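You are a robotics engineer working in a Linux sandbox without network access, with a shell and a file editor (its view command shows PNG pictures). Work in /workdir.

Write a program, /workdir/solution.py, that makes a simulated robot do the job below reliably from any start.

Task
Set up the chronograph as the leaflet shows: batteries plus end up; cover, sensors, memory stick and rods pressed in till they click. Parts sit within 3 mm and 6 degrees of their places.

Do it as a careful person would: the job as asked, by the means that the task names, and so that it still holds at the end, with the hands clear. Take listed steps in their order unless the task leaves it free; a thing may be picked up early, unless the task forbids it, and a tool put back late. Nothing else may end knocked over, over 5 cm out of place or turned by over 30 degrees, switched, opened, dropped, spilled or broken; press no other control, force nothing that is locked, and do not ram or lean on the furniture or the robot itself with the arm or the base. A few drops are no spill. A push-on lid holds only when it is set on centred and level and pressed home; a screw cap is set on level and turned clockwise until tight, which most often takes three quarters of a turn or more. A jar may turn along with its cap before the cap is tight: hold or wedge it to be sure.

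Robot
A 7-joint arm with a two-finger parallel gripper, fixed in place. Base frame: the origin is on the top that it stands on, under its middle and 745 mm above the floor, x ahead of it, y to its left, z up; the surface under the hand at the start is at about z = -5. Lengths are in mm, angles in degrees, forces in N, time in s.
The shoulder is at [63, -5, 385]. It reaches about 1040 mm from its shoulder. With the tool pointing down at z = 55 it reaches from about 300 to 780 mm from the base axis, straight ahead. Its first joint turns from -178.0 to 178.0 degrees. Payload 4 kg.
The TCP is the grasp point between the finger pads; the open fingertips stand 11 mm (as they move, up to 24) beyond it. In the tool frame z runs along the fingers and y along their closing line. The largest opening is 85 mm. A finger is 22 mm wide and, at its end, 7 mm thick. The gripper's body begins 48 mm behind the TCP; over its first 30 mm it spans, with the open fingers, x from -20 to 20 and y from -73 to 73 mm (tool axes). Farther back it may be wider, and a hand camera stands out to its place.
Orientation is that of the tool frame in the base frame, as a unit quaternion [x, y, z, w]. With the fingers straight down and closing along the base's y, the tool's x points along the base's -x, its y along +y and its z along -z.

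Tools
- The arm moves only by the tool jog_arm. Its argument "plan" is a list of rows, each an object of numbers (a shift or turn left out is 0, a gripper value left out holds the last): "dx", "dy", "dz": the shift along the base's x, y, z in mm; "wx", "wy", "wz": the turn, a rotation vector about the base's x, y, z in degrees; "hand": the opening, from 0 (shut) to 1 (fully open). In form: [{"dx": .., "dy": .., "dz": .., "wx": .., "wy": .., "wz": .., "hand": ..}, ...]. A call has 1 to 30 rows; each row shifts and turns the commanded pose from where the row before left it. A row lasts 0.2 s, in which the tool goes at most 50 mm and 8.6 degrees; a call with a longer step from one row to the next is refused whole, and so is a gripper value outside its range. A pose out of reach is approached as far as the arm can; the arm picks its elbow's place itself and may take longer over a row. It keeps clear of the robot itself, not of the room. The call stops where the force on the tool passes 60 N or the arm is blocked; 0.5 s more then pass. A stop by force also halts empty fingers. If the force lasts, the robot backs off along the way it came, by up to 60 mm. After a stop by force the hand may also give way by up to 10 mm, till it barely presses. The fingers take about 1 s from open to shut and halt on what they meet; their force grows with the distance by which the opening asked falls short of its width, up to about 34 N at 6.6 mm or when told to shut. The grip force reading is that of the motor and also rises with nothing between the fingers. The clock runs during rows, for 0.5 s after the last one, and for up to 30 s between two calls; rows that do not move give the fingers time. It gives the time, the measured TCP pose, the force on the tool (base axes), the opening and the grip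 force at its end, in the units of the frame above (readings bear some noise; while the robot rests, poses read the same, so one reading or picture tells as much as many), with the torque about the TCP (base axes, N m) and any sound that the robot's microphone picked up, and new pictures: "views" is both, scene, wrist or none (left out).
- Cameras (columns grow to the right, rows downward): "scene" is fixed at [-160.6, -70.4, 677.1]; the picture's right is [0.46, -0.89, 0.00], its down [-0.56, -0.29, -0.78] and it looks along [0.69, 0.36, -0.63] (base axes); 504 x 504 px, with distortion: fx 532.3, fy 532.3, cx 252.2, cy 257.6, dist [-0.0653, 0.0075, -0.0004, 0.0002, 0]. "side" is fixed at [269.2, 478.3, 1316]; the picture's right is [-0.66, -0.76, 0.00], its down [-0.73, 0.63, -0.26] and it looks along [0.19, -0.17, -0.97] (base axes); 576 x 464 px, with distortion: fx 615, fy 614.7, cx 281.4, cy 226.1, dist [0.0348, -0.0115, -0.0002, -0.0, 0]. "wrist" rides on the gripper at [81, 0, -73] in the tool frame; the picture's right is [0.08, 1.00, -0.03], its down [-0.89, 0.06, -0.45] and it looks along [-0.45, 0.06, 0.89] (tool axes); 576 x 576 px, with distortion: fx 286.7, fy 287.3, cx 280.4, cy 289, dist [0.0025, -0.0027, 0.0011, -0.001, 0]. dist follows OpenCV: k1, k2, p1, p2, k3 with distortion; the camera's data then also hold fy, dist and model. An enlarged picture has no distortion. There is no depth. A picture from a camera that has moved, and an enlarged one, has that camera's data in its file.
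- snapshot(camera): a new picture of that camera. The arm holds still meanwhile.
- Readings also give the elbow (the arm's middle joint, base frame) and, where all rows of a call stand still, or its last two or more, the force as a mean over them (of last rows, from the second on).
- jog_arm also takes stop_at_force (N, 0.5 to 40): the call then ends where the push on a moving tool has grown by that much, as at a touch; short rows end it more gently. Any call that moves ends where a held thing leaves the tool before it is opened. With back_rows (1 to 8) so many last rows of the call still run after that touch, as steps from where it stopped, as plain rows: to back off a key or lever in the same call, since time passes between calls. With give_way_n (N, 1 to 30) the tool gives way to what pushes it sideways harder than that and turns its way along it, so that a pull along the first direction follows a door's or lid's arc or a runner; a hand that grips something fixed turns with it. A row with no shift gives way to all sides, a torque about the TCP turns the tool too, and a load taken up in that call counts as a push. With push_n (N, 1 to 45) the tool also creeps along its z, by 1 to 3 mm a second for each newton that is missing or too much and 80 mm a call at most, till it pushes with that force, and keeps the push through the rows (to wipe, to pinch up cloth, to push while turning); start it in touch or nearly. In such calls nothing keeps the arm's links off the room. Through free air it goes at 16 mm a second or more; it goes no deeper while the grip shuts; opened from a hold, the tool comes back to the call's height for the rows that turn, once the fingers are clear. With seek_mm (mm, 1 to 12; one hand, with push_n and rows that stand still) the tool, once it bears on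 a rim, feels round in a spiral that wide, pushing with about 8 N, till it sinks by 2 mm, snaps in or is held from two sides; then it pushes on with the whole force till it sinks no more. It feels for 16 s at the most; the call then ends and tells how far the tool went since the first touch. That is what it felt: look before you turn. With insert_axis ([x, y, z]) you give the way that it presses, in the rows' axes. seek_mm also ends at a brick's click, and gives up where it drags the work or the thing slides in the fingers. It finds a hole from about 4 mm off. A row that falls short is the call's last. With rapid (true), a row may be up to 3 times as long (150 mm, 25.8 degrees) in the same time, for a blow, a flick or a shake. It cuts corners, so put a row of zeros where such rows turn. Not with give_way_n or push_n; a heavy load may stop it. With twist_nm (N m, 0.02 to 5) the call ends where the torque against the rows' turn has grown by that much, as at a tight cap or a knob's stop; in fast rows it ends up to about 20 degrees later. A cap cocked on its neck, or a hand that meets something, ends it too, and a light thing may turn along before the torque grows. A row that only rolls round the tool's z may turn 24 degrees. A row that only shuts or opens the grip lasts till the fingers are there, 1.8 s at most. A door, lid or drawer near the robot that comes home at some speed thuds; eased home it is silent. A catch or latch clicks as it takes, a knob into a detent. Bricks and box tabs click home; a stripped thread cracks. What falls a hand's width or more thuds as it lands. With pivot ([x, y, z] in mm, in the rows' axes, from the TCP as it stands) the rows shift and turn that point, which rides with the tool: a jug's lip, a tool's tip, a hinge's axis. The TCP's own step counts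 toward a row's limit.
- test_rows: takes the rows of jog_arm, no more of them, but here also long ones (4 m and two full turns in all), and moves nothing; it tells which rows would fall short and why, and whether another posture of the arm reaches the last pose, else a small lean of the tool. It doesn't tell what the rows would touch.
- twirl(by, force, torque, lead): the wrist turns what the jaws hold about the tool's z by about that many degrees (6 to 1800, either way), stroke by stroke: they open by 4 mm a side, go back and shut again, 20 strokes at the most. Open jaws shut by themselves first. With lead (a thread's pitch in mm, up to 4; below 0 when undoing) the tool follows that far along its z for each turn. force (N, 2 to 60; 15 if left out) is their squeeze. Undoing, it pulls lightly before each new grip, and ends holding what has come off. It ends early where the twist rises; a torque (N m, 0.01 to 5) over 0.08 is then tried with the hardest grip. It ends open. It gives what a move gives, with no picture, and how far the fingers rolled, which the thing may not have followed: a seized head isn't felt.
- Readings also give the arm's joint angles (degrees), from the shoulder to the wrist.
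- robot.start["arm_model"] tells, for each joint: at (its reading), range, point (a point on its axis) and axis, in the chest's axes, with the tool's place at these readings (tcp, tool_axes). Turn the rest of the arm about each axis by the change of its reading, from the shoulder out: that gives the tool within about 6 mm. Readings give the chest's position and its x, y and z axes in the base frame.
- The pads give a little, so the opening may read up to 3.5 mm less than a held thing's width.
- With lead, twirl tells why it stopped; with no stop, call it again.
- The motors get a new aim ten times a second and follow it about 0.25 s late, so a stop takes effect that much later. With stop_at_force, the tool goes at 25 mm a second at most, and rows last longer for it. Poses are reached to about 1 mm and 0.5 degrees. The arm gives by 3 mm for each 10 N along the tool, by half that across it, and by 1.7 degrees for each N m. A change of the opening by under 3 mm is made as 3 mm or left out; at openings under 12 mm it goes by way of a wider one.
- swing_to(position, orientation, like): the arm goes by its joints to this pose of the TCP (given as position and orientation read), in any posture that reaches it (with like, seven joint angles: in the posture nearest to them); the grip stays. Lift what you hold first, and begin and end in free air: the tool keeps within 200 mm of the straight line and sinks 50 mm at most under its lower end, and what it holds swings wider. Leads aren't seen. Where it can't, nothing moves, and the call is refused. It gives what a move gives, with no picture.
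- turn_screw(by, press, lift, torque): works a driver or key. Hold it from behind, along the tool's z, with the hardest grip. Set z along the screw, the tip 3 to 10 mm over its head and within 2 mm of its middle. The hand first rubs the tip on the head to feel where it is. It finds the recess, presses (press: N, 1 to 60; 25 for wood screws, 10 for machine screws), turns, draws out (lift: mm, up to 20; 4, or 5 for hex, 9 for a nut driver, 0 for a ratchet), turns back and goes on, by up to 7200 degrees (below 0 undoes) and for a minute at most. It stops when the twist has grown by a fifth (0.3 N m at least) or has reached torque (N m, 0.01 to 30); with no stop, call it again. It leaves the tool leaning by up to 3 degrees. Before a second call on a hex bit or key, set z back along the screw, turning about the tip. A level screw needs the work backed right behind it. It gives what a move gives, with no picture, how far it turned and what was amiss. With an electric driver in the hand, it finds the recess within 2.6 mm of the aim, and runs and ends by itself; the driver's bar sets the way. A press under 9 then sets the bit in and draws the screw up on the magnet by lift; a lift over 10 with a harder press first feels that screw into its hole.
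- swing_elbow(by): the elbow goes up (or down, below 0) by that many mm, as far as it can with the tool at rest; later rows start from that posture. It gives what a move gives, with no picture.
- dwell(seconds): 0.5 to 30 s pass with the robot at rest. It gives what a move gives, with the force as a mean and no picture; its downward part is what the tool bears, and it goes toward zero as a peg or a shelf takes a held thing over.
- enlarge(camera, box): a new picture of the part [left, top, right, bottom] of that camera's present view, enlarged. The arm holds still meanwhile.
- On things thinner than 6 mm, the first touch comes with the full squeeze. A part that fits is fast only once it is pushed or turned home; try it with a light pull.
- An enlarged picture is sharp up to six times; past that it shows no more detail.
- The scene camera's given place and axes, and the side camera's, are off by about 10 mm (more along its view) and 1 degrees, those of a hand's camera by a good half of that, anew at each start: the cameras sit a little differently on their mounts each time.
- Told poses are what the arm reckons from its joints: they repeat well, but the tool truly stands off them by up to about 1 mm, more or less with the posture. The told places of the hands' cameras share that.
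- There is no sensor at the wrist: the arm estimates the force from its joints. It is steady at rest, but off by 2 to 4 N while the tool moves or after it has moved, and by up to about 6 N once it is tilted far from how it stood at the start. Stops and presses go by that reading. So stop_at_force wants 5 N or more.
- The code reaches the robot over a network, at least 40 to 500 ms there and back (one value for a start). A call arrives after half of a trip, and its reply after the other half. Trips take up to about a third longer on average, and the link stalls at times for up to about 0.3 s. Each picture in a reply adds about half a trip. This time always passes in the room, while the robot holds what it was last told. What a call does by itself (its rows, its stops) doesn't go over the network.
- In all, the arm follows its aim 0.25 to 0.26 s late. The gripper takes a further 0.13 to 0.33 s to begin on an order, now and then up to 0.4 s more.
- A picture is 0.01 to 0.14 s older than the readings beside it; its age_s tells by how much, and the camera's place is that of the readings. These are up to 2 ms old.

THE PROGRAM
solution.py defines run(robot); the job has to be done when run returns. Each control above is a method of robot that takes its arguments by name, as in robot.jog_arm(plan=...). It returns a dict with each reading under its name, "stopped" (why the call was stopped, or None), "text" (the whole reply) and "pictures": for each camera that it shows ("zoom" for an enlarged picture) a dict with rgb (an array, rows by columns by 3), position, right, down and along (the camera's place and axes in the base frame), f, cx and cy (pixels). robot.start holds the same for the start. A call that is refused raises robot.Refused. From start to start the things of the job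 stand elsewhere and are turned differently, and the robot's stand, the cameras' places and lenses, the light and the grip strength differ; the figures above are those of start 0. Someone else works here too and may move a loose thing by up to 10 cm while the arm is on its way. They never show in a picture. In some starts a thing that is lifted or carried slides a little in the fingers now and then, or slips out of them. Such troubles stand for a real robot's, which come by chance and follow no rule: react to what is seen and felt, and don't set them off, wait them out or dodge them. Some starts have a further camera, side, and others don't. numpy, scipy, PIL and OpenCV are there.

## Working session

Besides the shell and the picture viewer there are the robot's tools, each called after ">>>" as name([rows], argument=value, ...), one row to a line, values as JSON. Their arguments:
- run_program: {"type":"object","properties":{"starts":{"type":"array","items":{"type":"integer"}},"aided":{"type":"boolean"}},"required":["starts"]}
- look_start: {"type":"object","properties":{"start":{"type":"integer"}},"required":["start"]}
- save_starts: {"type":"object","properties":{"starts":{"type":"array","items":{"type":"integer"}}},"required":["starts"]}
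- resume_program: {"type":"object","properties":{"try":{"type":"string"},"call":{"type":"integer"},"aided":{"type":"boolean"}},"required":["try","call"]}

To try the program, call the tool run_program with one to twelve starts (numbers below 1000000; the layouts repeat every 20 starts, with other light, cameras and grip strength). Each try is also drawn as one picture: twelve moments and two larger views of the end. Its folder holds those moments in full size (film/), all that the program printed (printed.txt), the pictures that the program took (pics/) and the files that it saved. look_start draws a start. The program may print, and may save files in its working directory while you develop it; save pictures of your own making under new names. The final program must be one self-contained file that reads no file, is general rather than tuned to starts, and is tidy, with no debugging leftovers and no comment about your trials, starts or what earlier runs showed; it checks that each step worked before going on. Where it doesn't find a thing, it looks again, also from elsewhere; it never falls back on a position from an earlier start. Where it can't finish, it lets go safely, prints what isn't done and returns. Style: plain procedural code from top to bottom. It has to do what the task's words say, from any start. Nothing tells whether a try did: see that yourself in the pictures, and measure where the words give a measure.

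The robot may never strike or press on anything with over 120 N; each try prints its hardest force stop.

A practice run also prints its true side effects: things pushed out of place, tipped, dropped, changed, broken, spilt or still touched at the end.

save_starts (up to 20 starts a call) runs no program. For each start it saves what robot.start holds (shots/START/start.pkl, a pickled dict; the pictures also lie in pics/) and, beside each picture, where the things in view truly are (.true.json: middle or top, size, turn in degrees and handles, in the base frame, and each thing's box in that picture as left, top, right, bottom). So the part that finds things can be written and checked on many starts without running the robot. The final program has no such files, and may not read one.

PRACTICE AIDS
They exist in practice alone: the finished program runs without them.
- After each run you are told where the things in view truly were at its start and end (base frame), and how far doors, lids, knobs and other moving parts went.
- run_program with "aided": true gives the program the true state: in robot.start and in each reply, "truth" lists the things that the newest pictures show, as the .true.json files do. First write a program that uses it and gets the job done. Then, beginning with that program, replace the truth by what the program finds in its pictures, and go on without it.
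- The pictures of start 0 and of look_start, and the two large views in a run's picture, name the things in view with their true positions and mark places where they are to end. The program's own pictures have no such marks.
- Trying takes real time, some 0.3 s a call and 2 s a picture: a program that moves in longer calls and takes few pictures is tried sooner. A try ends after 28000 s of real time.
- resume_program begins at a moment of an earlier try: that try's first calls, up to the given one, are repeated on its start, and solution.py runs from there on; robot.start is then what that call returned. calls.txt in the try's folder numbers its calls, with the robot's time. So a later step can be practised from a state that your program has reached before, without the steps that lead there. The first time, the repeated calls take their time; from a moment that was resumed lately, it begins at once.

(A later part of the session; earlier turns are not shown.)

```bash
cd /workdir && ls -la . src dev && wc -l src/*.py
```

```text
.:
total 92
drwxr-xr-x  8 agent agent  4096 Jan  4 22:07 .
drwxr-xr-x 22 root  root   4096 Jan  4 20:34 ..
-rw-r--r--  1 agent agent   221 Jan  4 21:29 build.py
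drwxr-xr-x  2 agent agent  4096 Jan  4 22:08 dev
-rw-r--r--  1 agent agent   795 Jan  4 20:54 mont.py
-rw-r--r--  1 agent agent   184 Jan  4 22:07 par.sh
drwxr-xr-x  2 agent agent  4096 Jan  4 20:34 pics
drwxr-xr-x 30 agent agent  4096 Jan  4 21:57 runs
drwxr-xr-x 22 agent agent  4096 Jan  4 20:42 shots
-rw-r--r--  1 agent agent 34382 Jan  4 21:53 solution.py
drwxr-xr-x  2 agent agent  4096 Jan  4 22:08 src
drwxr-xr-x  3 agent agent  4096 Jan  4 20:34 start0
-rw-r--r--  1 agent agent   695 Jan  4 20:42 tr.py
-rw-r--r--  1 agent agent   426 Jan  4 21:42 view.py

dev:
total 72
drwxr-xr-x 2 agent agent 4096 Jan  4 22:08 .
drwxr-xr-x 8 agent agent 4096 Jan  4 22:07 ..
-rw-r--r-- 1 agent agent 1971 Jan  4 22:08 dbg.py
-rw-r--r-- 1 agent agent 7603 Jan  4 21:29 exp1.py
-rw-r--r-- 1 agent agent  506 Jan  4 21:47 exp2.py
-rw-r--r-- 1 agent agent 2565 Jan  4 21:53 exp3.py
-rw-r--r-- 1 agent agent 1047 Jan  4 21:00 geo1.py
-rw-r--r-- 1 agent agent 4001 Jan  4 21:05 geo2.py
-rw-r--r-- 1 agent agent  961 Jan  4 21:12 geo3.py
-rw-r--r-- 1 agent agent 2000 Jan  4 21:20 geo4.py
-rw-r--r-- 1 agent agent 1194 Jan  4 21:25 geo5.py
-rw-r--r-- 1 agent agent 2582 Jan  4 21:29 hooks.py
-rw-r--r-- 1 agent agent  566 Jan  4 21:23 kin.py
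-rw-r--r-- 1 agent agent 2832 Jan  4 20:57 lib0.py
-rw-r--r-- 1 agent agent 1168 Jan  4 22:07 t_cal.py
-rw-r--r-- 1 agent agent 1504 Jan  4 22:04 t_find.py
-rw-r--r-- 1 agent agent 1974 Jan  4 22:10 t_plan.py

src:
total 68
drwxr-xr-x 2 agent agent  4096 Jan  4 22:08 .
drwxr-xr-x 8 agent agent  4096 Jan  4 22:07 ..
-rw-r--r-- 1 agent agent  4912 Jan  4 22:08 a_core.py
-rw-r--r-- 1 agent agent 12145 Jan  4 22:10 b_arm.py
-rw-r--r-- 1 agent agent 14904 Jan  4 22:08 c_fit.py
-rw-r--r-- 1 agent agent 12618 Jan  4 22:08 d_find.py
-rw-r--r-- 1 agent agent  5179 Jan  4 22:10 e_work.py
  126 src/a_core.py
  249 src/b_arm.py
  307 src/c_fit.py
  248 src/d_find.py
   92 src/e_work.py
 1022 total
```

```bash
cd /workdir && cat src/a_core.py src/b_arm.py
```

```text
"""Sets up the chronograph: batteries, cover, sensors, memory stick, rods, light screens.

Poses are 4x4 matrices in the base frame (mm, degrees). A thing's frame lies at its middle.
The kit's measures are nominal ones; its true scale is measured on the chronograph base.
"""
import cv2
import numpy as np
from scipy.optimize import least_squares
from scipy.spatial import ConvexHull
from scipy.spatial.transform import Rotation

# ---------------------------------------------------------------- the kit and the robot

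SIZE = {
    "base": (300, 110, 36), "block": (110, 220, 24), "leaflet": (404, 315, 2),
    "battery": (14, 14, 50), "cover": (97, 35, 31), "green sensor": (30, 36, 30),
    "red sensor": (30, 36, 30), "stick": (18, 9, 46), "rod": (12, 12, 146), "screen": (40, 112, 14),
}
# For each part, in the leaflet's order: its seats on the base; the height over the table of its foot when seated,
# of the rim that it enters and of what it passes over; the height of the fingertips on it; whether it clicks.
STEPS = {
    "battery": {"seats": [(-30, 22), (0, 22), (30, 22)], "foot": 12, "rim": 41, "over": 41, "hold": 34, "clicks": 0},
    "cover": {"seats": [(0, 22)], "foot": 36, "rim": 41, "over": 62, "hold": 10, "clicks": 1},
    "green sensor": {"seats": [(-115, 0)], "foot": 22, "rim": 36, "over": 36, "hold": 17, "clicks": 1},
    "red sensor": {"seats": [(115, 0)], "foot": 22, "rim": 36, "over": 36, "hold": 17, "clicks": 1},
    "stick": {"seats": [(55, -30)], "foot": 24, "rim": 36, "over": 36, "hold": 24, "clicks": 1},
    "rod": {"seats": [(x, y) for x in (-115, 115) for y in (-38, 38)],
            "foot": 12, "rim": 36, "over": 36, "hold": 96, "clicks": 1},
    "screen": {"seats": [(-115, 0), (115, 0)], "foot": 140, "rim": 157, "over": 158, "hold": 2, "clicks": 0},
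}
# What stands in the parts block: x, y, and how deep.
IN_BLOCK = [("stick", 27.5, -82.5, 12)] + [("rod", -27.5, y, 20) for y in (-82.5, -27.5, 27.5, 82.5)]
ROUND = ("battery", "rod")

SHOULDER = np.array([60.0, 0.0, 384.7])
UPPER_ARM, FOREARM, HAND = 420.8, 314.4, 309.5
JOINT_LOW = np.array([-168, -40, -168, 14, -165, -112, -162])
JOINT_HIGH = np.array([168, 120, 168, 142, 165, 112, 162])
POLE = np.array([-45.0, 170.0])
STAND = [  # middle and size of the robot's plate, foot and column
    ((15, 43.5, 88), (210, 345, 28)), ((0, 0, 38), (226, 130, 76)), ((0, 0, 38), (130, 226, 76)),
    ((0, 0, 38), (185, 185, 76)), ((60, 0, 270), (96, 96, 340)),
]

job = {}  # what is known right now: the robot, its last readings, the camera, the things


# ---------------------------------------------------------------- poses

def shift(x=0.0, y=0.0, z=0.0):
    pose = np.eye(4)
    pose[:3, 3] = x, y, z
    return pose


def turn(axis, degrees):
    """A turn about x, y or z; an array of angles gives an array of poses."""
    angle = np.radians(degrees)
    i, j = {"x": (1, 2), "y": (2, 0), "z": (0, 1)}[axis]
    pose = np.tile(np.eye(4), np.shape(angle) + (1, 1))
    pose[..., i, i] = pose[..., j, j] = np.cos(angle)
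    pose[..., j, i] = np.sin(angle)
    pose[..., i, j] = -np.sin(angle)
    return pose


def nudge(six):
    """The pose made of a shift and a rotation vector."""
    pose = shift(*six[:3])
    pose[:3, :3] = cv2.Rodrigues(np.radians(np.asarray(six[3:6], float)))[0]
    return pose


def gap(a, b):
    """The shift and the rotation vector, in base axes, that lead from pose a to pose b."""
    rotation = Rotation.from_matrix(b[:3, :3] @ a[:3, :3].T)
    return np.r_[b[:3, 3] - a[:3, 3], rotation.as_rotvec(degrees=True)]


def moved(pose, six):
    """The pose shifted, and turned about its own origin, in base axes."""
    return shift(*pose[:3, 3]) @ nudge(six) @ shift(*-pose[:3, 3]) @ pose


def apply(pose, points):
    return np.asarray(points) @ np.swapaxes(pose[..., :3, :3], -1, -2) + pose[..., None, :3, 3]


def length(vectors):
    return np.linalg.norm(vectors, axis=-1)


def unit(vectors):
    return vectors / np.maximum(length(vectors), 1e-9)[..., None]


def bearing(vector):
    return np.degrees(np.arctan2(vector[..., 1], vector[..., 0]))


def downward(heading, tilt=0.0):
    """The tool pointing down, its camera toward heading, its fingers swung that way by tilt."""
    return turn("z", heading) @ turn("x", 180) @ turn("y", tilt)


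def size_of(kind):
    return np.array(SIZE[kind], float) * job["leaflet scale" if kind == "leaflet" else "scale"]


def things(*kinds):
    return [thing for thing in job["things"] if thing["kind"] in kinds]


def put(thing, pose):
    """Notes a thing's new pose; what stands on it goes along."""
    for other in job["things"]:
        if other["on"] is thing:
            other["pose"] = pose @ np.linalg.inv(thing["pose"]) @ other["pose"]
    thing["pose"] = pose


def grid(*choices):
    """Every combination of the choices, as one array for each."""
    return np.reshape(np.meshgrid(*choices), (len(choices), -1))


# ---------------------------------------------------------------- the arm's postures

def upper_arm(q):
    return shift(*SHOULDER) @ turn("z", q[..., 0]) @ turn("y", q[..., 1]) @ shift(0, -11.8, UPPER_ARM)


def forearm(q):
    return upper_arm(q) @ turn("z", -q[..., 2]) @ turn("y", q[..., 3]) @ shift(0, 12.8, FOREARM)


def tool_at(q):
    return forearm(q) @ turn("z", -q[..., 4]) @ turn("y", q[..., 5]) @ turn("z", 180 - q[..., 6]) @ shift(z=HAND)


def postures(poses):
    """Joint angles (pose, elbow place, wrist side, joint) that reach the poses; NaN where none do."""
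    wrist = (poses[:, :3, 3] - HAND * poses[:, :3, 2] - SHOULDER)[:, None]
    roll = np.radians([0, -15, 15, -30, 30, -45, 45, -65, 65])
    q = np.zeros((len(poses), len(roll), 7))
    a, b = 2 * UPPER_ARM * FOREARM, -23.6 * FOREARM * np.sin(roll)
    c = length(wrist) ** 2 - UPPER_ARM ** 2 - FOREARM ** 2 - 303.1 + 302.1 * np.cos(roll)
    with np.errstate(invalid="ignore"):
        bend = np.arctan2(b, a) + np.arccos(c / np.hypot(a, b))
        ahead = FOREARM * np.sin(bend) * np.cos(roll) - 12.8 * np.sin(roll)
        aside = FOREARM * np.sin(bend) * np.sin(roll) + 12.8 * np.cos(roll) - 11.8
        out = np.sqrt(length(wrist[..., :2]) ** 2 - aside ** 2)
    q[..., 0] = bearing(wrist) - np.degrees(np.arctan2(aside, out))
    q[..., 1] = np.degrees(np.arctan2(out, wrist[..., 2]) - np.arctan2(ahead, UPPER_ARM + FOREARM * np.cos(bend)))
    q[..., 2], q[..., 3] = -np.degrees(roll), np.degrees(bend)
    m = np.swapaxes(forearm(q)[..., :3, :3], -1, -2) @ (poses @ turn("z", 180))[:, None, :3, :3]
    q[..., 4] = -bearing(m[..., 2])
    q[..., 5] = np.degrees(np.arccos(np.clip(m[..., 2, 2], -1, 1)))
    q[..., 6] = -np.degrees(np.arctan2(m[..., 2, 1], -m[..., 2, 0]))
    flipped = q * [1, 1, 1, 1, 1, -1, 1] + [0, 0, 0, 0, 180, 0, 180]
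    return (np.stack([q, flipped], axis=2) + 180) % 360 - 180


def pole_gap(q):
    """How far the arm's links stay off the camera pole."""
    elbow, wrist = upper_arm(q)[..., :2, 3], forearm(q)[..., :2, 3]
    points = [a + share * (elbow - a) for a in (SHOULDER[:2], wrist) for share in (0, 0.25, 0.5, 0.75, 1)]
    return length(np.array(points) - POLE).min(0) - 90


def awkwardness(q):
    """A cost that grows near the joints' ends, the pole and singular postures; infinite beyond them."""
    margin, pole = np.minimum(q - JOINT_LOW, JOINT_HIGH - q), pole_gap(q)
    cost = ((np.maximum(0, 1 - margin / [20, 20, 20, 8, 20, 15, 20]) ** 2).sum(-1)
            + ((q / [400, 400, 70, 1000, 130, 300, 260]) ** 2).sum(-1) + 2 * np.maximum(0, 1 - pole / 30) ** 2
            + 3 * np.exp(-(q[..., 5] / 18) ** 2) * np.sin(np.radians(q[..., 4])) ** 2)
    return np.where((margin.min(-1) > 0) & (pole > 0), cost, np.inf)


def best_postures(ways):
    """For ways (way, step, 4, 4): the cost of the best posture that follows each, and its joints at step 0."""
    first = last = postures(ways[:, 0])
    cost = awkwardness(first)
    for step in range(1, ways.shape[1]):
        q = postures(ways[:, step])
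        q = np.where((length(q - last) < length(q[:, :, ::-1] - last))[..., None], q, q[:, :, ::-1])
        cost = np.maximum(cost, awkwardness(q) + np.nan_to_num(length(q - last) / 70) ** 2)
        last = q
    cost, each = cost.reshape(len(ways), -1), np.arange(len(ways))
    best = cost.argmin(1)
    return cost[each, best], first.reshape(len(ways), -1, 7)[each, best]


# ---------------------------------------------------------------- keeping clear

def fingertip(opening):
    """How far the fingertips stand beyond the TCP."""
    return 11 + 0.935 * (np.sqrt(57.1 ** 2 - (opening / 2 - 4.9) ** 2) - 43)


def hand_balls(opening):
    """Balls (x, y, z, radius) in the tool frame that fill the hand, its camera and the wrist."""
    half, tip = opening / 2, fingertip(opening)
    side = [(x, half + 4, tip - back, 4.5) for x in (-7, 7) for back in (4, 12)]
    side += [(x, half + out, tip - back, radius) for x in (-6, 6)
             for out, back, radius in ((7, 22, 7.5), (7, 33, 7.5), (18, 48, 13))]
    side += [(0, 28 + 0.72 * half, tip - 66, 19), (0, 48 + 0.15 * half, -68, 16), (0, 22, -72, 22), (62, 25, -152, 26)]
    middle = [(0, 0, -68, 20), (0, 0, -112, 43), (0, 0, -150, 46), (0, 0, -195, 45), (0, 0, -245, 48),
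              (0, 0, -305, 64), (84, 0, -80, 26), (58, 0, -108, 18)]
    return np.vstack([side, np.array(side) * [1, -1, 1, 1], middle])


def part_balls(kind):
    """Balls that fill a part, in its own frame."""
    size = size_of(kind)
    radius = size.min() / 2
    spread = [np.linspace(radius - s / 2, s / 2 - radius, int(np.ceil(s / max(2 * radius, 20)))) for s in size]
    middles = grid(*spread).T
    return np.c_[middles, np.full(len(middles), 1.2 * radius)]


def clearance(poses, balls, without=()):
    """For each pose: how far the balls stay off everything, and how far off what is easily upset."""
    points, radii = apply(poses, balls[:, :3]), balls[:, 3]
    firm = points[..., 2] - job["table"]
    touchy = length(points[..., :2] - POLE) - 36
    if job["area"] is not None:
        outside = (points[..., :2] @ job["area"][:, :2].T + job["area"][:, 2]).max(-1)
        touchy = np.minimum(touchy, np.maximum(135 - outside, 520 - length(points[..., :2] - SHOULDER[:2])))
    boxes = [(shift(*middle), np.array(size), 3) for middle, size in STAND]
    for thing in job["things"]:
        kind = thing["kind"]
        if kind == "leaflet":
            boxes.append((thing["pose"] @ shift(z=-100), size_of(kind) + [0, 0, 200], 6))
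        elif thing is not job["held"] and not any(thing is other for other in without):
            boxes.append((thing["pose"], size_of(kind), 0 if kind in ("base", "block") else 1.5))
    for pose, size, pad in boxes:
        beyond = np.abs((points - pose[:3, 3]) @ pose[:3, :3]) - size / 2
        distance = length(np.maximum(beyond, 0)) + np.minimum(beyond.max(-1), 0) - pad
        if pad:
            touchy = np.minimum(touchy, distance)
        else:
            firm = np.minimum(firm, distance)
    return (np.minimum(firm, touchy) - radii).min(-1), (touchy - radii).min(-1)


def way_costs(ways, opening, without=(), load=None, margin=0.8):
    """The cost of each way (way, step, 4, 4) for the hand, and the joints to begin it with."""
    cost, joints = best_postures(ways)
    fine = np.flatnonzero(np.isfinite(cost))
    if len(fine):
        steps = ways[fine]
        between = [share * steps[:, 1:] + (1 - share) * steps[:, :-1] for share in (0.25, 0.5, 0.75)]
        room, easy = clearance(np.concatenate([steps] + between, axis=1), hand_balls(opening), without)
        room, easy = room.min(1), easy.min(1)
        if load is not None:
            room = np.minimum(room, clearance(steps[:, -2:], load, without)[0].min(1) + 2 + 30 * any(
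                thing["on"] for thing in without))
        cost[fine] += np.where(room > margin, 3 * np.maximum(0, 1 - easy / 16) ** 2, np.inf)
    return cost, joints


# ---------------------------------------------------------------- moving

def note(reply):
    """Keeps the readings of a reply."""
    job["tool"] = shift(*reply["position"])
    job["tool"][:3, :3] = Rotation.from_quat(reply["orientation"]).as_matrix()
    job["joints"] = np.array(reply["joint angles"], float)
    job["force"] = np.array(reply["contact_force"], float)
    job["opening"] = float(np.clip(reply["gripper_width"], 0, 85))
    heard = " ".join(row for row in reply["text"].splitlines() if row.startswith("heard"))
    job["clicks"] += heard.count("snap") + heard.count("click") - heard.count("pop")
    return reply


def jog(steps, **options):
    plan = [dict(zip(("dx", "dy", "dz", "wx", "wy", "wz"), map(float, step))) for step in steps]
    return note(job["robot"].jog_arm(plan=plan, **options))


def glide(pose, step=20.0, rest=1, **options):
    """Goes straight to a pose, step mm a row. Tells whether it got there unstopped."""
    way = gap(job["tool"], pose)
    count = min(30 - rest, int(max(length(way[:3]) / step, length(way[3:]) / 5)) + 1)
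    return not jog([way / count] * count + [np.zeros(6)] * rest, **options)["stopped"]


def set_opening(opening):
    note(job["robot"].jog_arm(plan=[{"hand": float(np.clip(opening / 85, 0, 1))}]))


def raised(q, by):
    """The posture near q with the tool that much higher, and well within reach."""
    if not by:
        return q
    pose = shift(z=by) @ tool_at(q)
    wrist = pose[:3, 3] - HAND * pose[:3, 2] - SHOULDER
    out = np.clip(length(wrist[:2]), 260 + by / 3, np.sqrt(max(700 ** 2 - wrist[2] ** 2, 1.0)))
    pose[:2, 3] += unit(wrist[:2]) * out - wrist[:2]
    options = postures(pose[None]).reshape(-1, 7)
    return options[np.argmin(np.nan_to_num(length(options - q) / 30) + awkwardness(options))]


def swing_room(a, b, balls, ends):
    """How much more room than it needs the hand has on the swing from posture a to b."""
    q = np.linspace(a, b, int(np.abs(b - a).max() / 2) + 8)
    poses = tool_at(q)
    need = np.min([np.minimum(22, room + 0.12 * length(poses[:, :3, 3] - place)) for place, room in ends], axis=0)
    return min((clearance(poses, balls)[0] - need).min(), pole_gap(q).min() - min(0, pole_gap(a) - 1))


def swing(q, pose):
    """Swings to a posture, in pieces that each keep near a straight line."""
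    line_of_tool = tool_at(np.linspace(job["joints"], q, 21))[:, :3, 3]
    bulge = line_of_tool - np.linspace(line_of_tool[0], line_of_tool[-1], 21)
    if length(bulge).max() > 130 or line_of_tool[:, 2].min() < line_of_tool[[0, -1], 2].min() - 30:
        half_way = (job["joints"] + q) / 2
        return swing(half_way, tool_at(half_way)) and swing(q, pose)
    try:
        note(job["robot"].swing_to(position=pose[:3, 3].tolist(), like=q.tolist(),
                                   orientation=Rotation.from_matrix(pose[:3, :3]).as_quat().tolist()))
    except job["robot"].Refused:
        return False
    return length(gap(job["tool"], pose)) < 4


def travel(pose, q):
    """Takes the hand, with what it holds, over everything to a pose. Tells whether it got there."""
    balls = hand_balls(job["opening"])
    if job["held"]:
        balls = np.vstack([balls, carried_balls(job["held"]["kind"], job["in hand"])])
    ends = [(end[:3, 3], clearance(end, balls)[0] - 2) for end in (tool_at(job["joints"]), pose)]
    heights = (0, 40, 90, 150, 220, 300)
    for first, second in sorted(((a, b) for a in heights for b in heights), key=sum):
        stops = [job["joints"]] + [raised(end, by) for end, by in ((job["joints"], first), (q, second)) if by] + [q]
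        if np.isfinite(stops).all() and all(swing_room(a, b, balls, ends) > 0 for a, b in zip(stops, stops[1:])):
            return all(swing(stop, tool_at(stop)) for stop in stops[1:-1]) and swing(q, pose)
    return False


def carried_balls(kind, in_hand):
    balls = part_balls(kind)
    return np.c_[apply(in_hand, balls[:, :3]), balls[:, 3]]


def go_to_one(poses, extra=0.0):
    """Travels to the handiest of some poses in free air; extra is a further cost of each."""
    cost, joints = way_costs(poses[:, None], job["opening"], margin=25,
                             load=carried_balls(job["held"]["kind"], job["in hand"]) if job["held"] else None)
    return first_reached(poses, cost + extra, joints) is not None


def first_reached(poses, cost, joints):
    """Tries the cheapest poses in turn, and gives the index of the one that the hand got to."""
    cost = cost + np.nan_to_num(np.abs(joints - job["joints"]).max(-1)) / 400
    for index in np.argsort(cost)[:6]:
        if np.isfinite(cost[index]) and not dropped() and travel(poses[index], joints[index]):
            return index
    return None


def dropped():
    """Whether the part that should be in the hand has left it."""
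    return job["held"] is not None and job["opening"] < job["grip width"] - 3


def viewing(point, heading, tilt, distance):
    """Tool poses from which the camera looks straight at a point."""
    poses = downward(heading, tilt)
    eye = poses @ job["mount"]
    poses[..., :3, 3] = point - eye[..., :3, 3] - np.asarray(distance)[..., None] * eye[..., :3, 2]
    return poses
```

```bash
cd /workdir && cat src/c_fit.py
```

```text
# ---------------------------------------------------------------- pictures

def told_camera(picture):
    pose = shift(*picture["position"])
    pose[:3, :3] = np.c_[picture["right"], picture["down"], picture["along"]]
    return pose


def camera(picture):
    return picture["told"] @ job["camera fix"]


def pixels(picture, points):
    """Where points given in the camera's frame fall in the picture."""
    depth = np.maximum(points[..., 2:], 1.0)
    return picture["f"] * points[..., :2] / depth + [picture["cx"], picture["cy"]]


def project(picture, points):
    return pixels(picture, apply(np.linalg.inv(camera(picture)), points))


def at_height(picture, pixel, z):
    """The point at height z that is seen at this pixel."""
    pose = camera(picture)
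    ray = pose[:3, :3] @ [pixel[0] - picture["cx"], pixel[1] - picture["cy"], picture["f"]]
    return pose[:3, 3] + ray * (z - pose[2, 3]) / min(ray[2], -1e-6)


def take(box):
    """An enlarged picture of this box of the hand camera's view."""
    picture = dict(job["robot"].enlarge(camera="wrist", box=[int(v) for v in box])["pictures"]["zoom"])
    picture["told"] = told_camera(picture)
    job["tool"] = picture["told"] @ np.linalg.inv(job["mount"])
    picture["tool"] = job["tool"]
    picture["hand"] = hand_boxes()
    picture["tone"] = np.log(picture["rgb"].astype(np.float32) + 14)
    return picture


def zoom(point, radius):
    """A picture of what lies within radius of the point."""
    lens = job["lens"]
    height, width = lens["rgb"].shape[:2]
    seen = apply(np.linalg.inv(job["tool"] @ job["mount"] @ job["camera fix"]), point)[0]
    half = lens["f"] * radius * length(seen) / max(seen[2], 1.0) ** 2
    half = int(np.clip(half, width / 12, min(width, height) / 2))
    u, v = np.clip(pixels(lens, seen), half, [width - half, height - half]).astype(int)
    return take([u - half, v - half, u + half, v + half])


def sample(image, places):
    flat = places.reshape(-1, places.shape[-2], 2).astype(np.float32)
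    values = cv2.remap(image, flat, None, cv2.INTER_LINEAR)
    return values.reshape(places.shape[:-1] + image.shape[2:])


def slopes(picture, blur, places, normals):
    """The colour steps across and along the given edge normals, at these places."""
    blur = 1.5 ** max(0, round(np.log(max(blur, 1.0)) / np.log(1.5)))
    if job.get("slopes of") is not picture:
        job["slopes of"], job["slopes"] = picture, {}
    if blur not in job["slopes"]:
        smooth = cv2.GaussianBlur(picture["tone"], (0, 0), blur)
        job["slopes"][blur] = [cv2.Sobel(smooth, -1, *order, scale=blur / 3.2) for order in ((1, 0), (0, 1))]
    right, down = (sample(image, places) for image in job["slopes"][blur])
    x, y = normals[..., :1].astype(np.float32), normals[..., 1:].astype(np.float32)
    return right * x + down * y, down * x - right * y


def hand_boxes():
    """The fingers, the palm and the held part as boxes that hide things from the camera."""
    tool, half, tip = job["tool"], job["opening"] / 2, fingertip(job["opening"])
    boxes = [(tool @ shift(z=-100), np.array([40, 75, 52]), None)]
    for side in (-1, 1):
        boxes.append((tool @ shift(0, side * (half + 5), tip - 19), np.array([12.5, 6.5, 20.5]), None))
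        boxes.append((tool @ shift(0, side * (half + 18), tip - 58), np.array([20, 20, 24]), None))
    if job["held"]:
        boxes.append((tool @ job["in hand"], size_of(job["held"]["kind"]) / 2 + 1.5, job["held"]))
    return boxes


def unhidden(eyes, points, own=None, boxes=()):
    """Which points have nothing known between them and the eye, but for the thing own."""
    boxes = list(boxes) + [(shift(*middle), np.array(size) / 2, None) for middle, size in STAND]
    boxes += [(thing["pose"], size_of(thing["kind"]) / 2, thing) for thing in job["things"] if thing is not job["held"]]
    boxes = [box for box in boxes if own is None or box[2] is not own]
    frames, half = np.linalg.inv([box[0] for box in boxes]), np.array([box[1] for box in boxes])[:, None]
    start = apply(frames, eyes)
    way = apply(frames, points) - start + 1e-9
    low, high = (-half - start) / way, (half - start) / way
    enter, leave = np.minimum(low, high).max(-1), np.maximum(low, high).min(-1)
    return np.all((enter > leave) | (leave < 0) | (enter > 1 - 1.0 / length(way)), axis=0)


def in_view(picture, points, own=None):
    places = project(picture, points)
    inside = np.all((places > 3) & (places < np.array(picture["rgb"].shape[1::-1]) - 4), axis=-1)
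    return inside & unhidden(camera(picture)[None, :3, 3], points, own, picture["hand"])


# ---------------------------------------------------------------- the edges that a thing shows
# An edge point is a row: place (3), direction (3), and +1 or -1 where a mark is darker or
# lighter than what surrounds it, else 0.

def line(start, end, count, shade=0):
    start, end = np.array(start, float), np.array(end, float)
    steps = ((np.arange(count) + 0.75) / (count + 0.5))[:, None]
    return np.c_[start + steps * (end - start), np.tile(np.r_[unit(end - start), shade], (count, 1))]


def circle(x, y, z, diameter, count, shade=0):
    angle = np.arange(count) * 2 * np.pi / count
    cos, sin, one = np.cos(angle), np.sin(angle), np.ones(count)
    return np.c_[x + diameter / 2 * cos, y + diameter / 2 * sin, z * one, -sin, cos, 0 * one, shade * one]


def rectangle(x, y, z, long, wide, step, shade=0):
    corners = np.array([[-1, -1, 0], [1, -1, 0], [1, 1, 0], [-1, 1, 0], [-1, -1, 0]])
    corners = corners * [long / 2, wide / 2, 0] + [x, y, z]
    return np.vstack([line(a, b, max(3, int(length(b - a) / step)), shade) for a, b in zip(corners, corners[1:])])


def box_outline(size, rounding, eye, step, z=0.0):
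    """The silhouette of a box with rounded edges whose middle lies at height z."""
    half, axes, middle, rows = np.array(size) / 2, np.eye(3), np.array([0, 0, z]), [np.zeros((0, 7))]
    eye = eye - middle
    for k, i, j in ((0, 1, 2), (1, 2, 0), (2, 0, 1)):
        for a, b in ((1, 1), (1, -1), (-1, 1), (-1, -1)):
            if (a * eye[i] > half[i]) != (b * eye[j] > half[j]):
                core = a * (half[i] - rounding) * axes[i] + b * (half[j] - rounding) * axes[j]
                out = unit((eye - core)[j] * axes[i] - (eye - core)[i] * axes[j])
                edge = middle + core + rounding * out * np.sign(a * out[i] + b * out[j])
                reach = (half[k] - rounding) * axes[k]
                squeeze = np.sqrt(max(0.0, 1 - unit(eye - core)[k] ** 2))
                rows.append(line(edge - reach, edge + reach, int(size[k] * squeeze / step)))
    return np.vstack(rows)


def round_outline(diameter, low, high, eye, count, rims=(True, True)):
    """The two sides of a cylinder, and what shows of its lower and upper rim."""
    radius, away = diameter / 2, length(eye[:2])
    rows = [np.zeros((0, 7))]
    if away > 1.5 * radius:
        for side in (-1, 1):
            x, y = turn("z", bearing(eye) + side * np.degrees(np.arccos(radius / away)))[:2, 0] * radius
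            rows.append(line((x, y, low), (x, y, high), int(count * min(1.0, 2 * away / length(eye)))))
    for z, faces_eye, wanted in ((low, eye[2] < low, rims[0]), (high, eye[2] > high, rims[1])):
        rim = circle(0, 0, z, diameter, 32)
        if wanted:
            rows.append(rim if faces_eye else rim[rim[:, :2] @ eye[:2] > radius * (radius + 0.04 * length(eye))])
    return np.vstack(rows)


BASE_MARKS = np.vstack(
    [circle(x, y, 18, 12.7, 20, 1) for x in (-115, 115) for y in (-38, 38)]
    + [rectangle(x, 0, 18, 30.9, 36.6, 5, 1) for x in (-115, 115)]
    + [rectangle(x, 0, 18.4, 12.2, 36.2, 5) for x in (-140, 140)]
    + [circle(x, 22, 23, 15, 20, 1) for x in (-30, 0, 30)]
    + [rectangle(-25, -32, 18.3, 67.7, 23.2, 4, -1), rectangle(55, -30, 18, 12.6, 5.1, 2, 1),
       rectangle(0, 0, 18, 299.7, 109.8, 9)])
LEAFLET_MARKS = np.vstack([rectangle(0, 0, 1, 404, 315, 16, -1), rectangle(101.5, -114.5, 1, 112, 63, 8, 1)])
BLOCK_MARKS = np.vstack([circle(27.5, y, 12, 15.4, 20, 1) for y in (-27.5, 27.5, 82.5)])


def outline(kind, eye):
    """The edge points of a thing at its nominal size, seen from eye in its own frame."""
    if kind == "base":
        return BASE_MARKS
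    if kind == "block":
        return np.vstack([BLOCK_MARKS, box_outline(SIZE[kind], 0, eye, 9)])
    if kind == "leaflet":
        return LEAFLET_MARKS
    if kind == "battery":
        return np.vstack([round_outline(14, -25, 8, eye, 12, (True, False)),
                          round_outline(14, 8, 23.4, eye, 3, (eye[2] > 8, True))])
    if kind == "rod":
        shaft = round_outline(12, -72, 55, eye, 12)
        behind_pin = (shaft[:, 2] > 54.9) & (shaft[:, :2] @ unit(eye[:2]) < -4) & (length(eye[:2]) > 0.1 * eye[2])
        pin = round_outline(8, 55, 71, eye, 8)
        near_rim = (pin[:, 2] > 70.9) & (pin[:, :2] @ eye[:2] > 16)
        return np.vstack([shaft[~behind_pin], pin[~near_rim]])
    if kind == "stick":
        return box_outline((18, 9, 34), 2.0, eye, 1.5, z=6)
    if kind == "cover":
        return box_outline(SIZE[kind], 1.0, eye, 3.5)
    if kind == "screen":
        holes = [circle(0, y, 7, 9.2, 24, 1) for y in (-38, 38) if eye[2] > 7]
        return np.vstack(holes + [box_outline(SIZE[kind], 1.0, eye, 5)])
    window = [rectangle(0, 0, 15.3, 8, 26, 2, 1)] if unit(eye - [0, 0, 15])[2] > 0.25 else []
    return np.vstack(window + [box_outline(SIZE[kind], 1.5, eye, 3)])


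# ---------------------------------------------------------------- fitting edges to pictures

def stretch(scale):
    return np.diag([scale, scale, scale, 1.0])


def scaled(kind, pose):
    return pose @ stretch(size_of(kind)[0] / SIZE[kind][0])


def seen_edges(picture, thing, view, most=1000):
    """A thing's visible edge points with their pixels, normals and pixels per mm.

    view leads from the thing's nominal frame to the camera's.
    """
    edges = outline(thing["kind"], np.linalg.inv(view)[:3, 3])
    edges = edges[::1 + len(edges) // most]
    total = len(edges)
    edges = edges[in_view(picture, apply(camera(picture) @ view, edges[:, :3]), thing)]
    points = apply(view, edges[:, :3])
    places = pixels(picture, points)
    along = unit(pixels(picture, apply(view, edges[:, :3] + 0.1 * edges[:, 3:6])) - places)
    return {"points": edges[:, :3], "shade": edges[:, 6], "places": places, "total": total,
            "normals": np.c_[-along[:, 1], along[:, 0]], "density": picture["f"] / np.maximum(points[:, 2], 1.0)}


def edge_strength(picture, edges, places, blur):
    """How strongly an edge of the expected direction and shade shows at places (point, place, 2)."""
    across, along = slopes(picture, blur, places, edges["normals"][:, None])
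    shade = edges["shade"][:, None]
    strength = np.where(shade == 0, length(across), shade * across.sum(-1) / np.sqrt(3))
    return np.maximum(strength - length(along), 0)


def match_edges(picture, thing, view, span):
    """Adds to the seen edges the strongest step within span mm of each."""
    edges = seen_edges(picture, thing, view)
    if len(edges["points"]) < 4:
        return None
    density = np.median(edges["density"])
    reach = max(span * density, 2.5)
    steps = np.linspace(-reach, reach, 41)
    places = edges["places"][:, None] + steps[:, None] * edges["normals"][:, None]
    strength = edge_strength(picture, edges, places, max(reach / 7, 0.2 * density))
    best = np.argmax(strength * (1 - 0.4 * (steps / reach) ** 2), axis=1)
    peak = strength[np.arange(len(best)), best]
    near = np.abs(steps - steps[best][:, None]) <= max(reach / 4, 1.5)
    share = np.maximum(strength - 0.6 * peak[:, None], 0) * near + 1e-9
    offset = (share * steps).sum(1) / share.sum(1)
    edges["found"] = edges["places"] + offset[:, None] * edges["normals"]
    edges["weight"] = peak ** 2 / (peak ** 2 + 0.12 ** 2) * (best > 0) * (best < 40)
    edges["agrees"] = (np.abs(offset) < max(0.5 * density, 1.0)) & (peak > 0.07)
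    return edges


def fit(pictures, thing, views, slack, spans):
    """Finds the numbers x for which views(x), one view a picture, lay a thing's edges on the pictures'.

    slack tells how far each number may be from 0. Gives x, the share of the visible edge points
    that agree, and the count of those.
    """
    slack = np.array(slack, float)
    x = np.zeros(len(slack))

    def match_all(span):
        matches = [match_edges(picture, thing, view, span) for picture, view in zip(pictures, views(x * slack))]
        return [(index, match) for index, match in enumerate(matches) if match]

    def misses(numbers):
        now = views(numbers * slack)
        return np.concatenate([
            ((pixels(pictures[i], apply(now[i], m["points"])) - m["found"]) * m["normals"]).sum(1) / m["density"]
            for i, m in matches])

    for span in spans:
        matches = match_all(span)
        if not matches:
            return x * slack, 0.0, 0
        weight = np.concatenate([match["weight"] for _, match in matches])
        noise = np.concatenate([np.maximum(span / 4, 0.5 / match["density"]) for _, match in matches])
        miss = misses(x)
        slope = np.array([(misses(x + step) - miss) / 1e-3 for step in 1e-3 * np.eye(len(x))]).T
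        change = np.zeros(len(x))
        for _ in range(8):
            trust = weight / (noise ** 2 + (miss + slope @ change) ** 2) / 4
            change = -np.linalg.solve((slope.T * trust) @ slope + np.eye(len(x)), (slope.T * trust) @ miss + x)
        x = x + change
    agrees = np.concatenate([match["agrees"] for _, match in match_all(1.5)] + [[False]])
    return x * slack, agrees.mean(), int(agrees.sum())


def refine(pictures, thing, pose, slack=(5, 5, 0, 0, 0, 5), spans=(3, 2, 1.2, 0.8)):
    """Fits a thing's pose; slack is that of its shift and turn in base axes."""
    def views(x):
        return [np.linalg.inv(camera(picture)) @ scaled(thing["kind"], moved(pose, x)) for picture in pictures]

    x, share, count = fit(pictures, thing, views, slack, spans)
    return moved(pose, x), share * min(1.0, count / 20)


def slide(picture, thing, pose, span):
    """Shifts a pose on its level, by up to span mm, to where its edges show best. Gives a score too."""
    edges = seen_edges(picture, thing, np.linalg.inv(camera(picture)) @ scaled(thing["kind"], pose), most=130)
    if len(edges["points"]) < 12:
        return 0.0, pose
    steps = np.linspace(-span, span, 15) * np.median(edges["density"])
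    shifts = grid(steps, steps).T
    strength = edge_strength(picture, edges, edges["places"][:, None] + shifts, 0.7 * (steps[1] - steps[0]))
    scores = (strength / (strength + 0.25)).sum(0) / (len(strength) + 0.15 * edges["total"])
    anchor = apply(scaled(thing["kind"], pose), edges["points"]).mean(0)
    place = at_height(picture, project(picture, anchor)[0] + shifts[np.argmax(scores)], anchor[2])
    return scores.max(), shift(*place - anchor) @ pose
```

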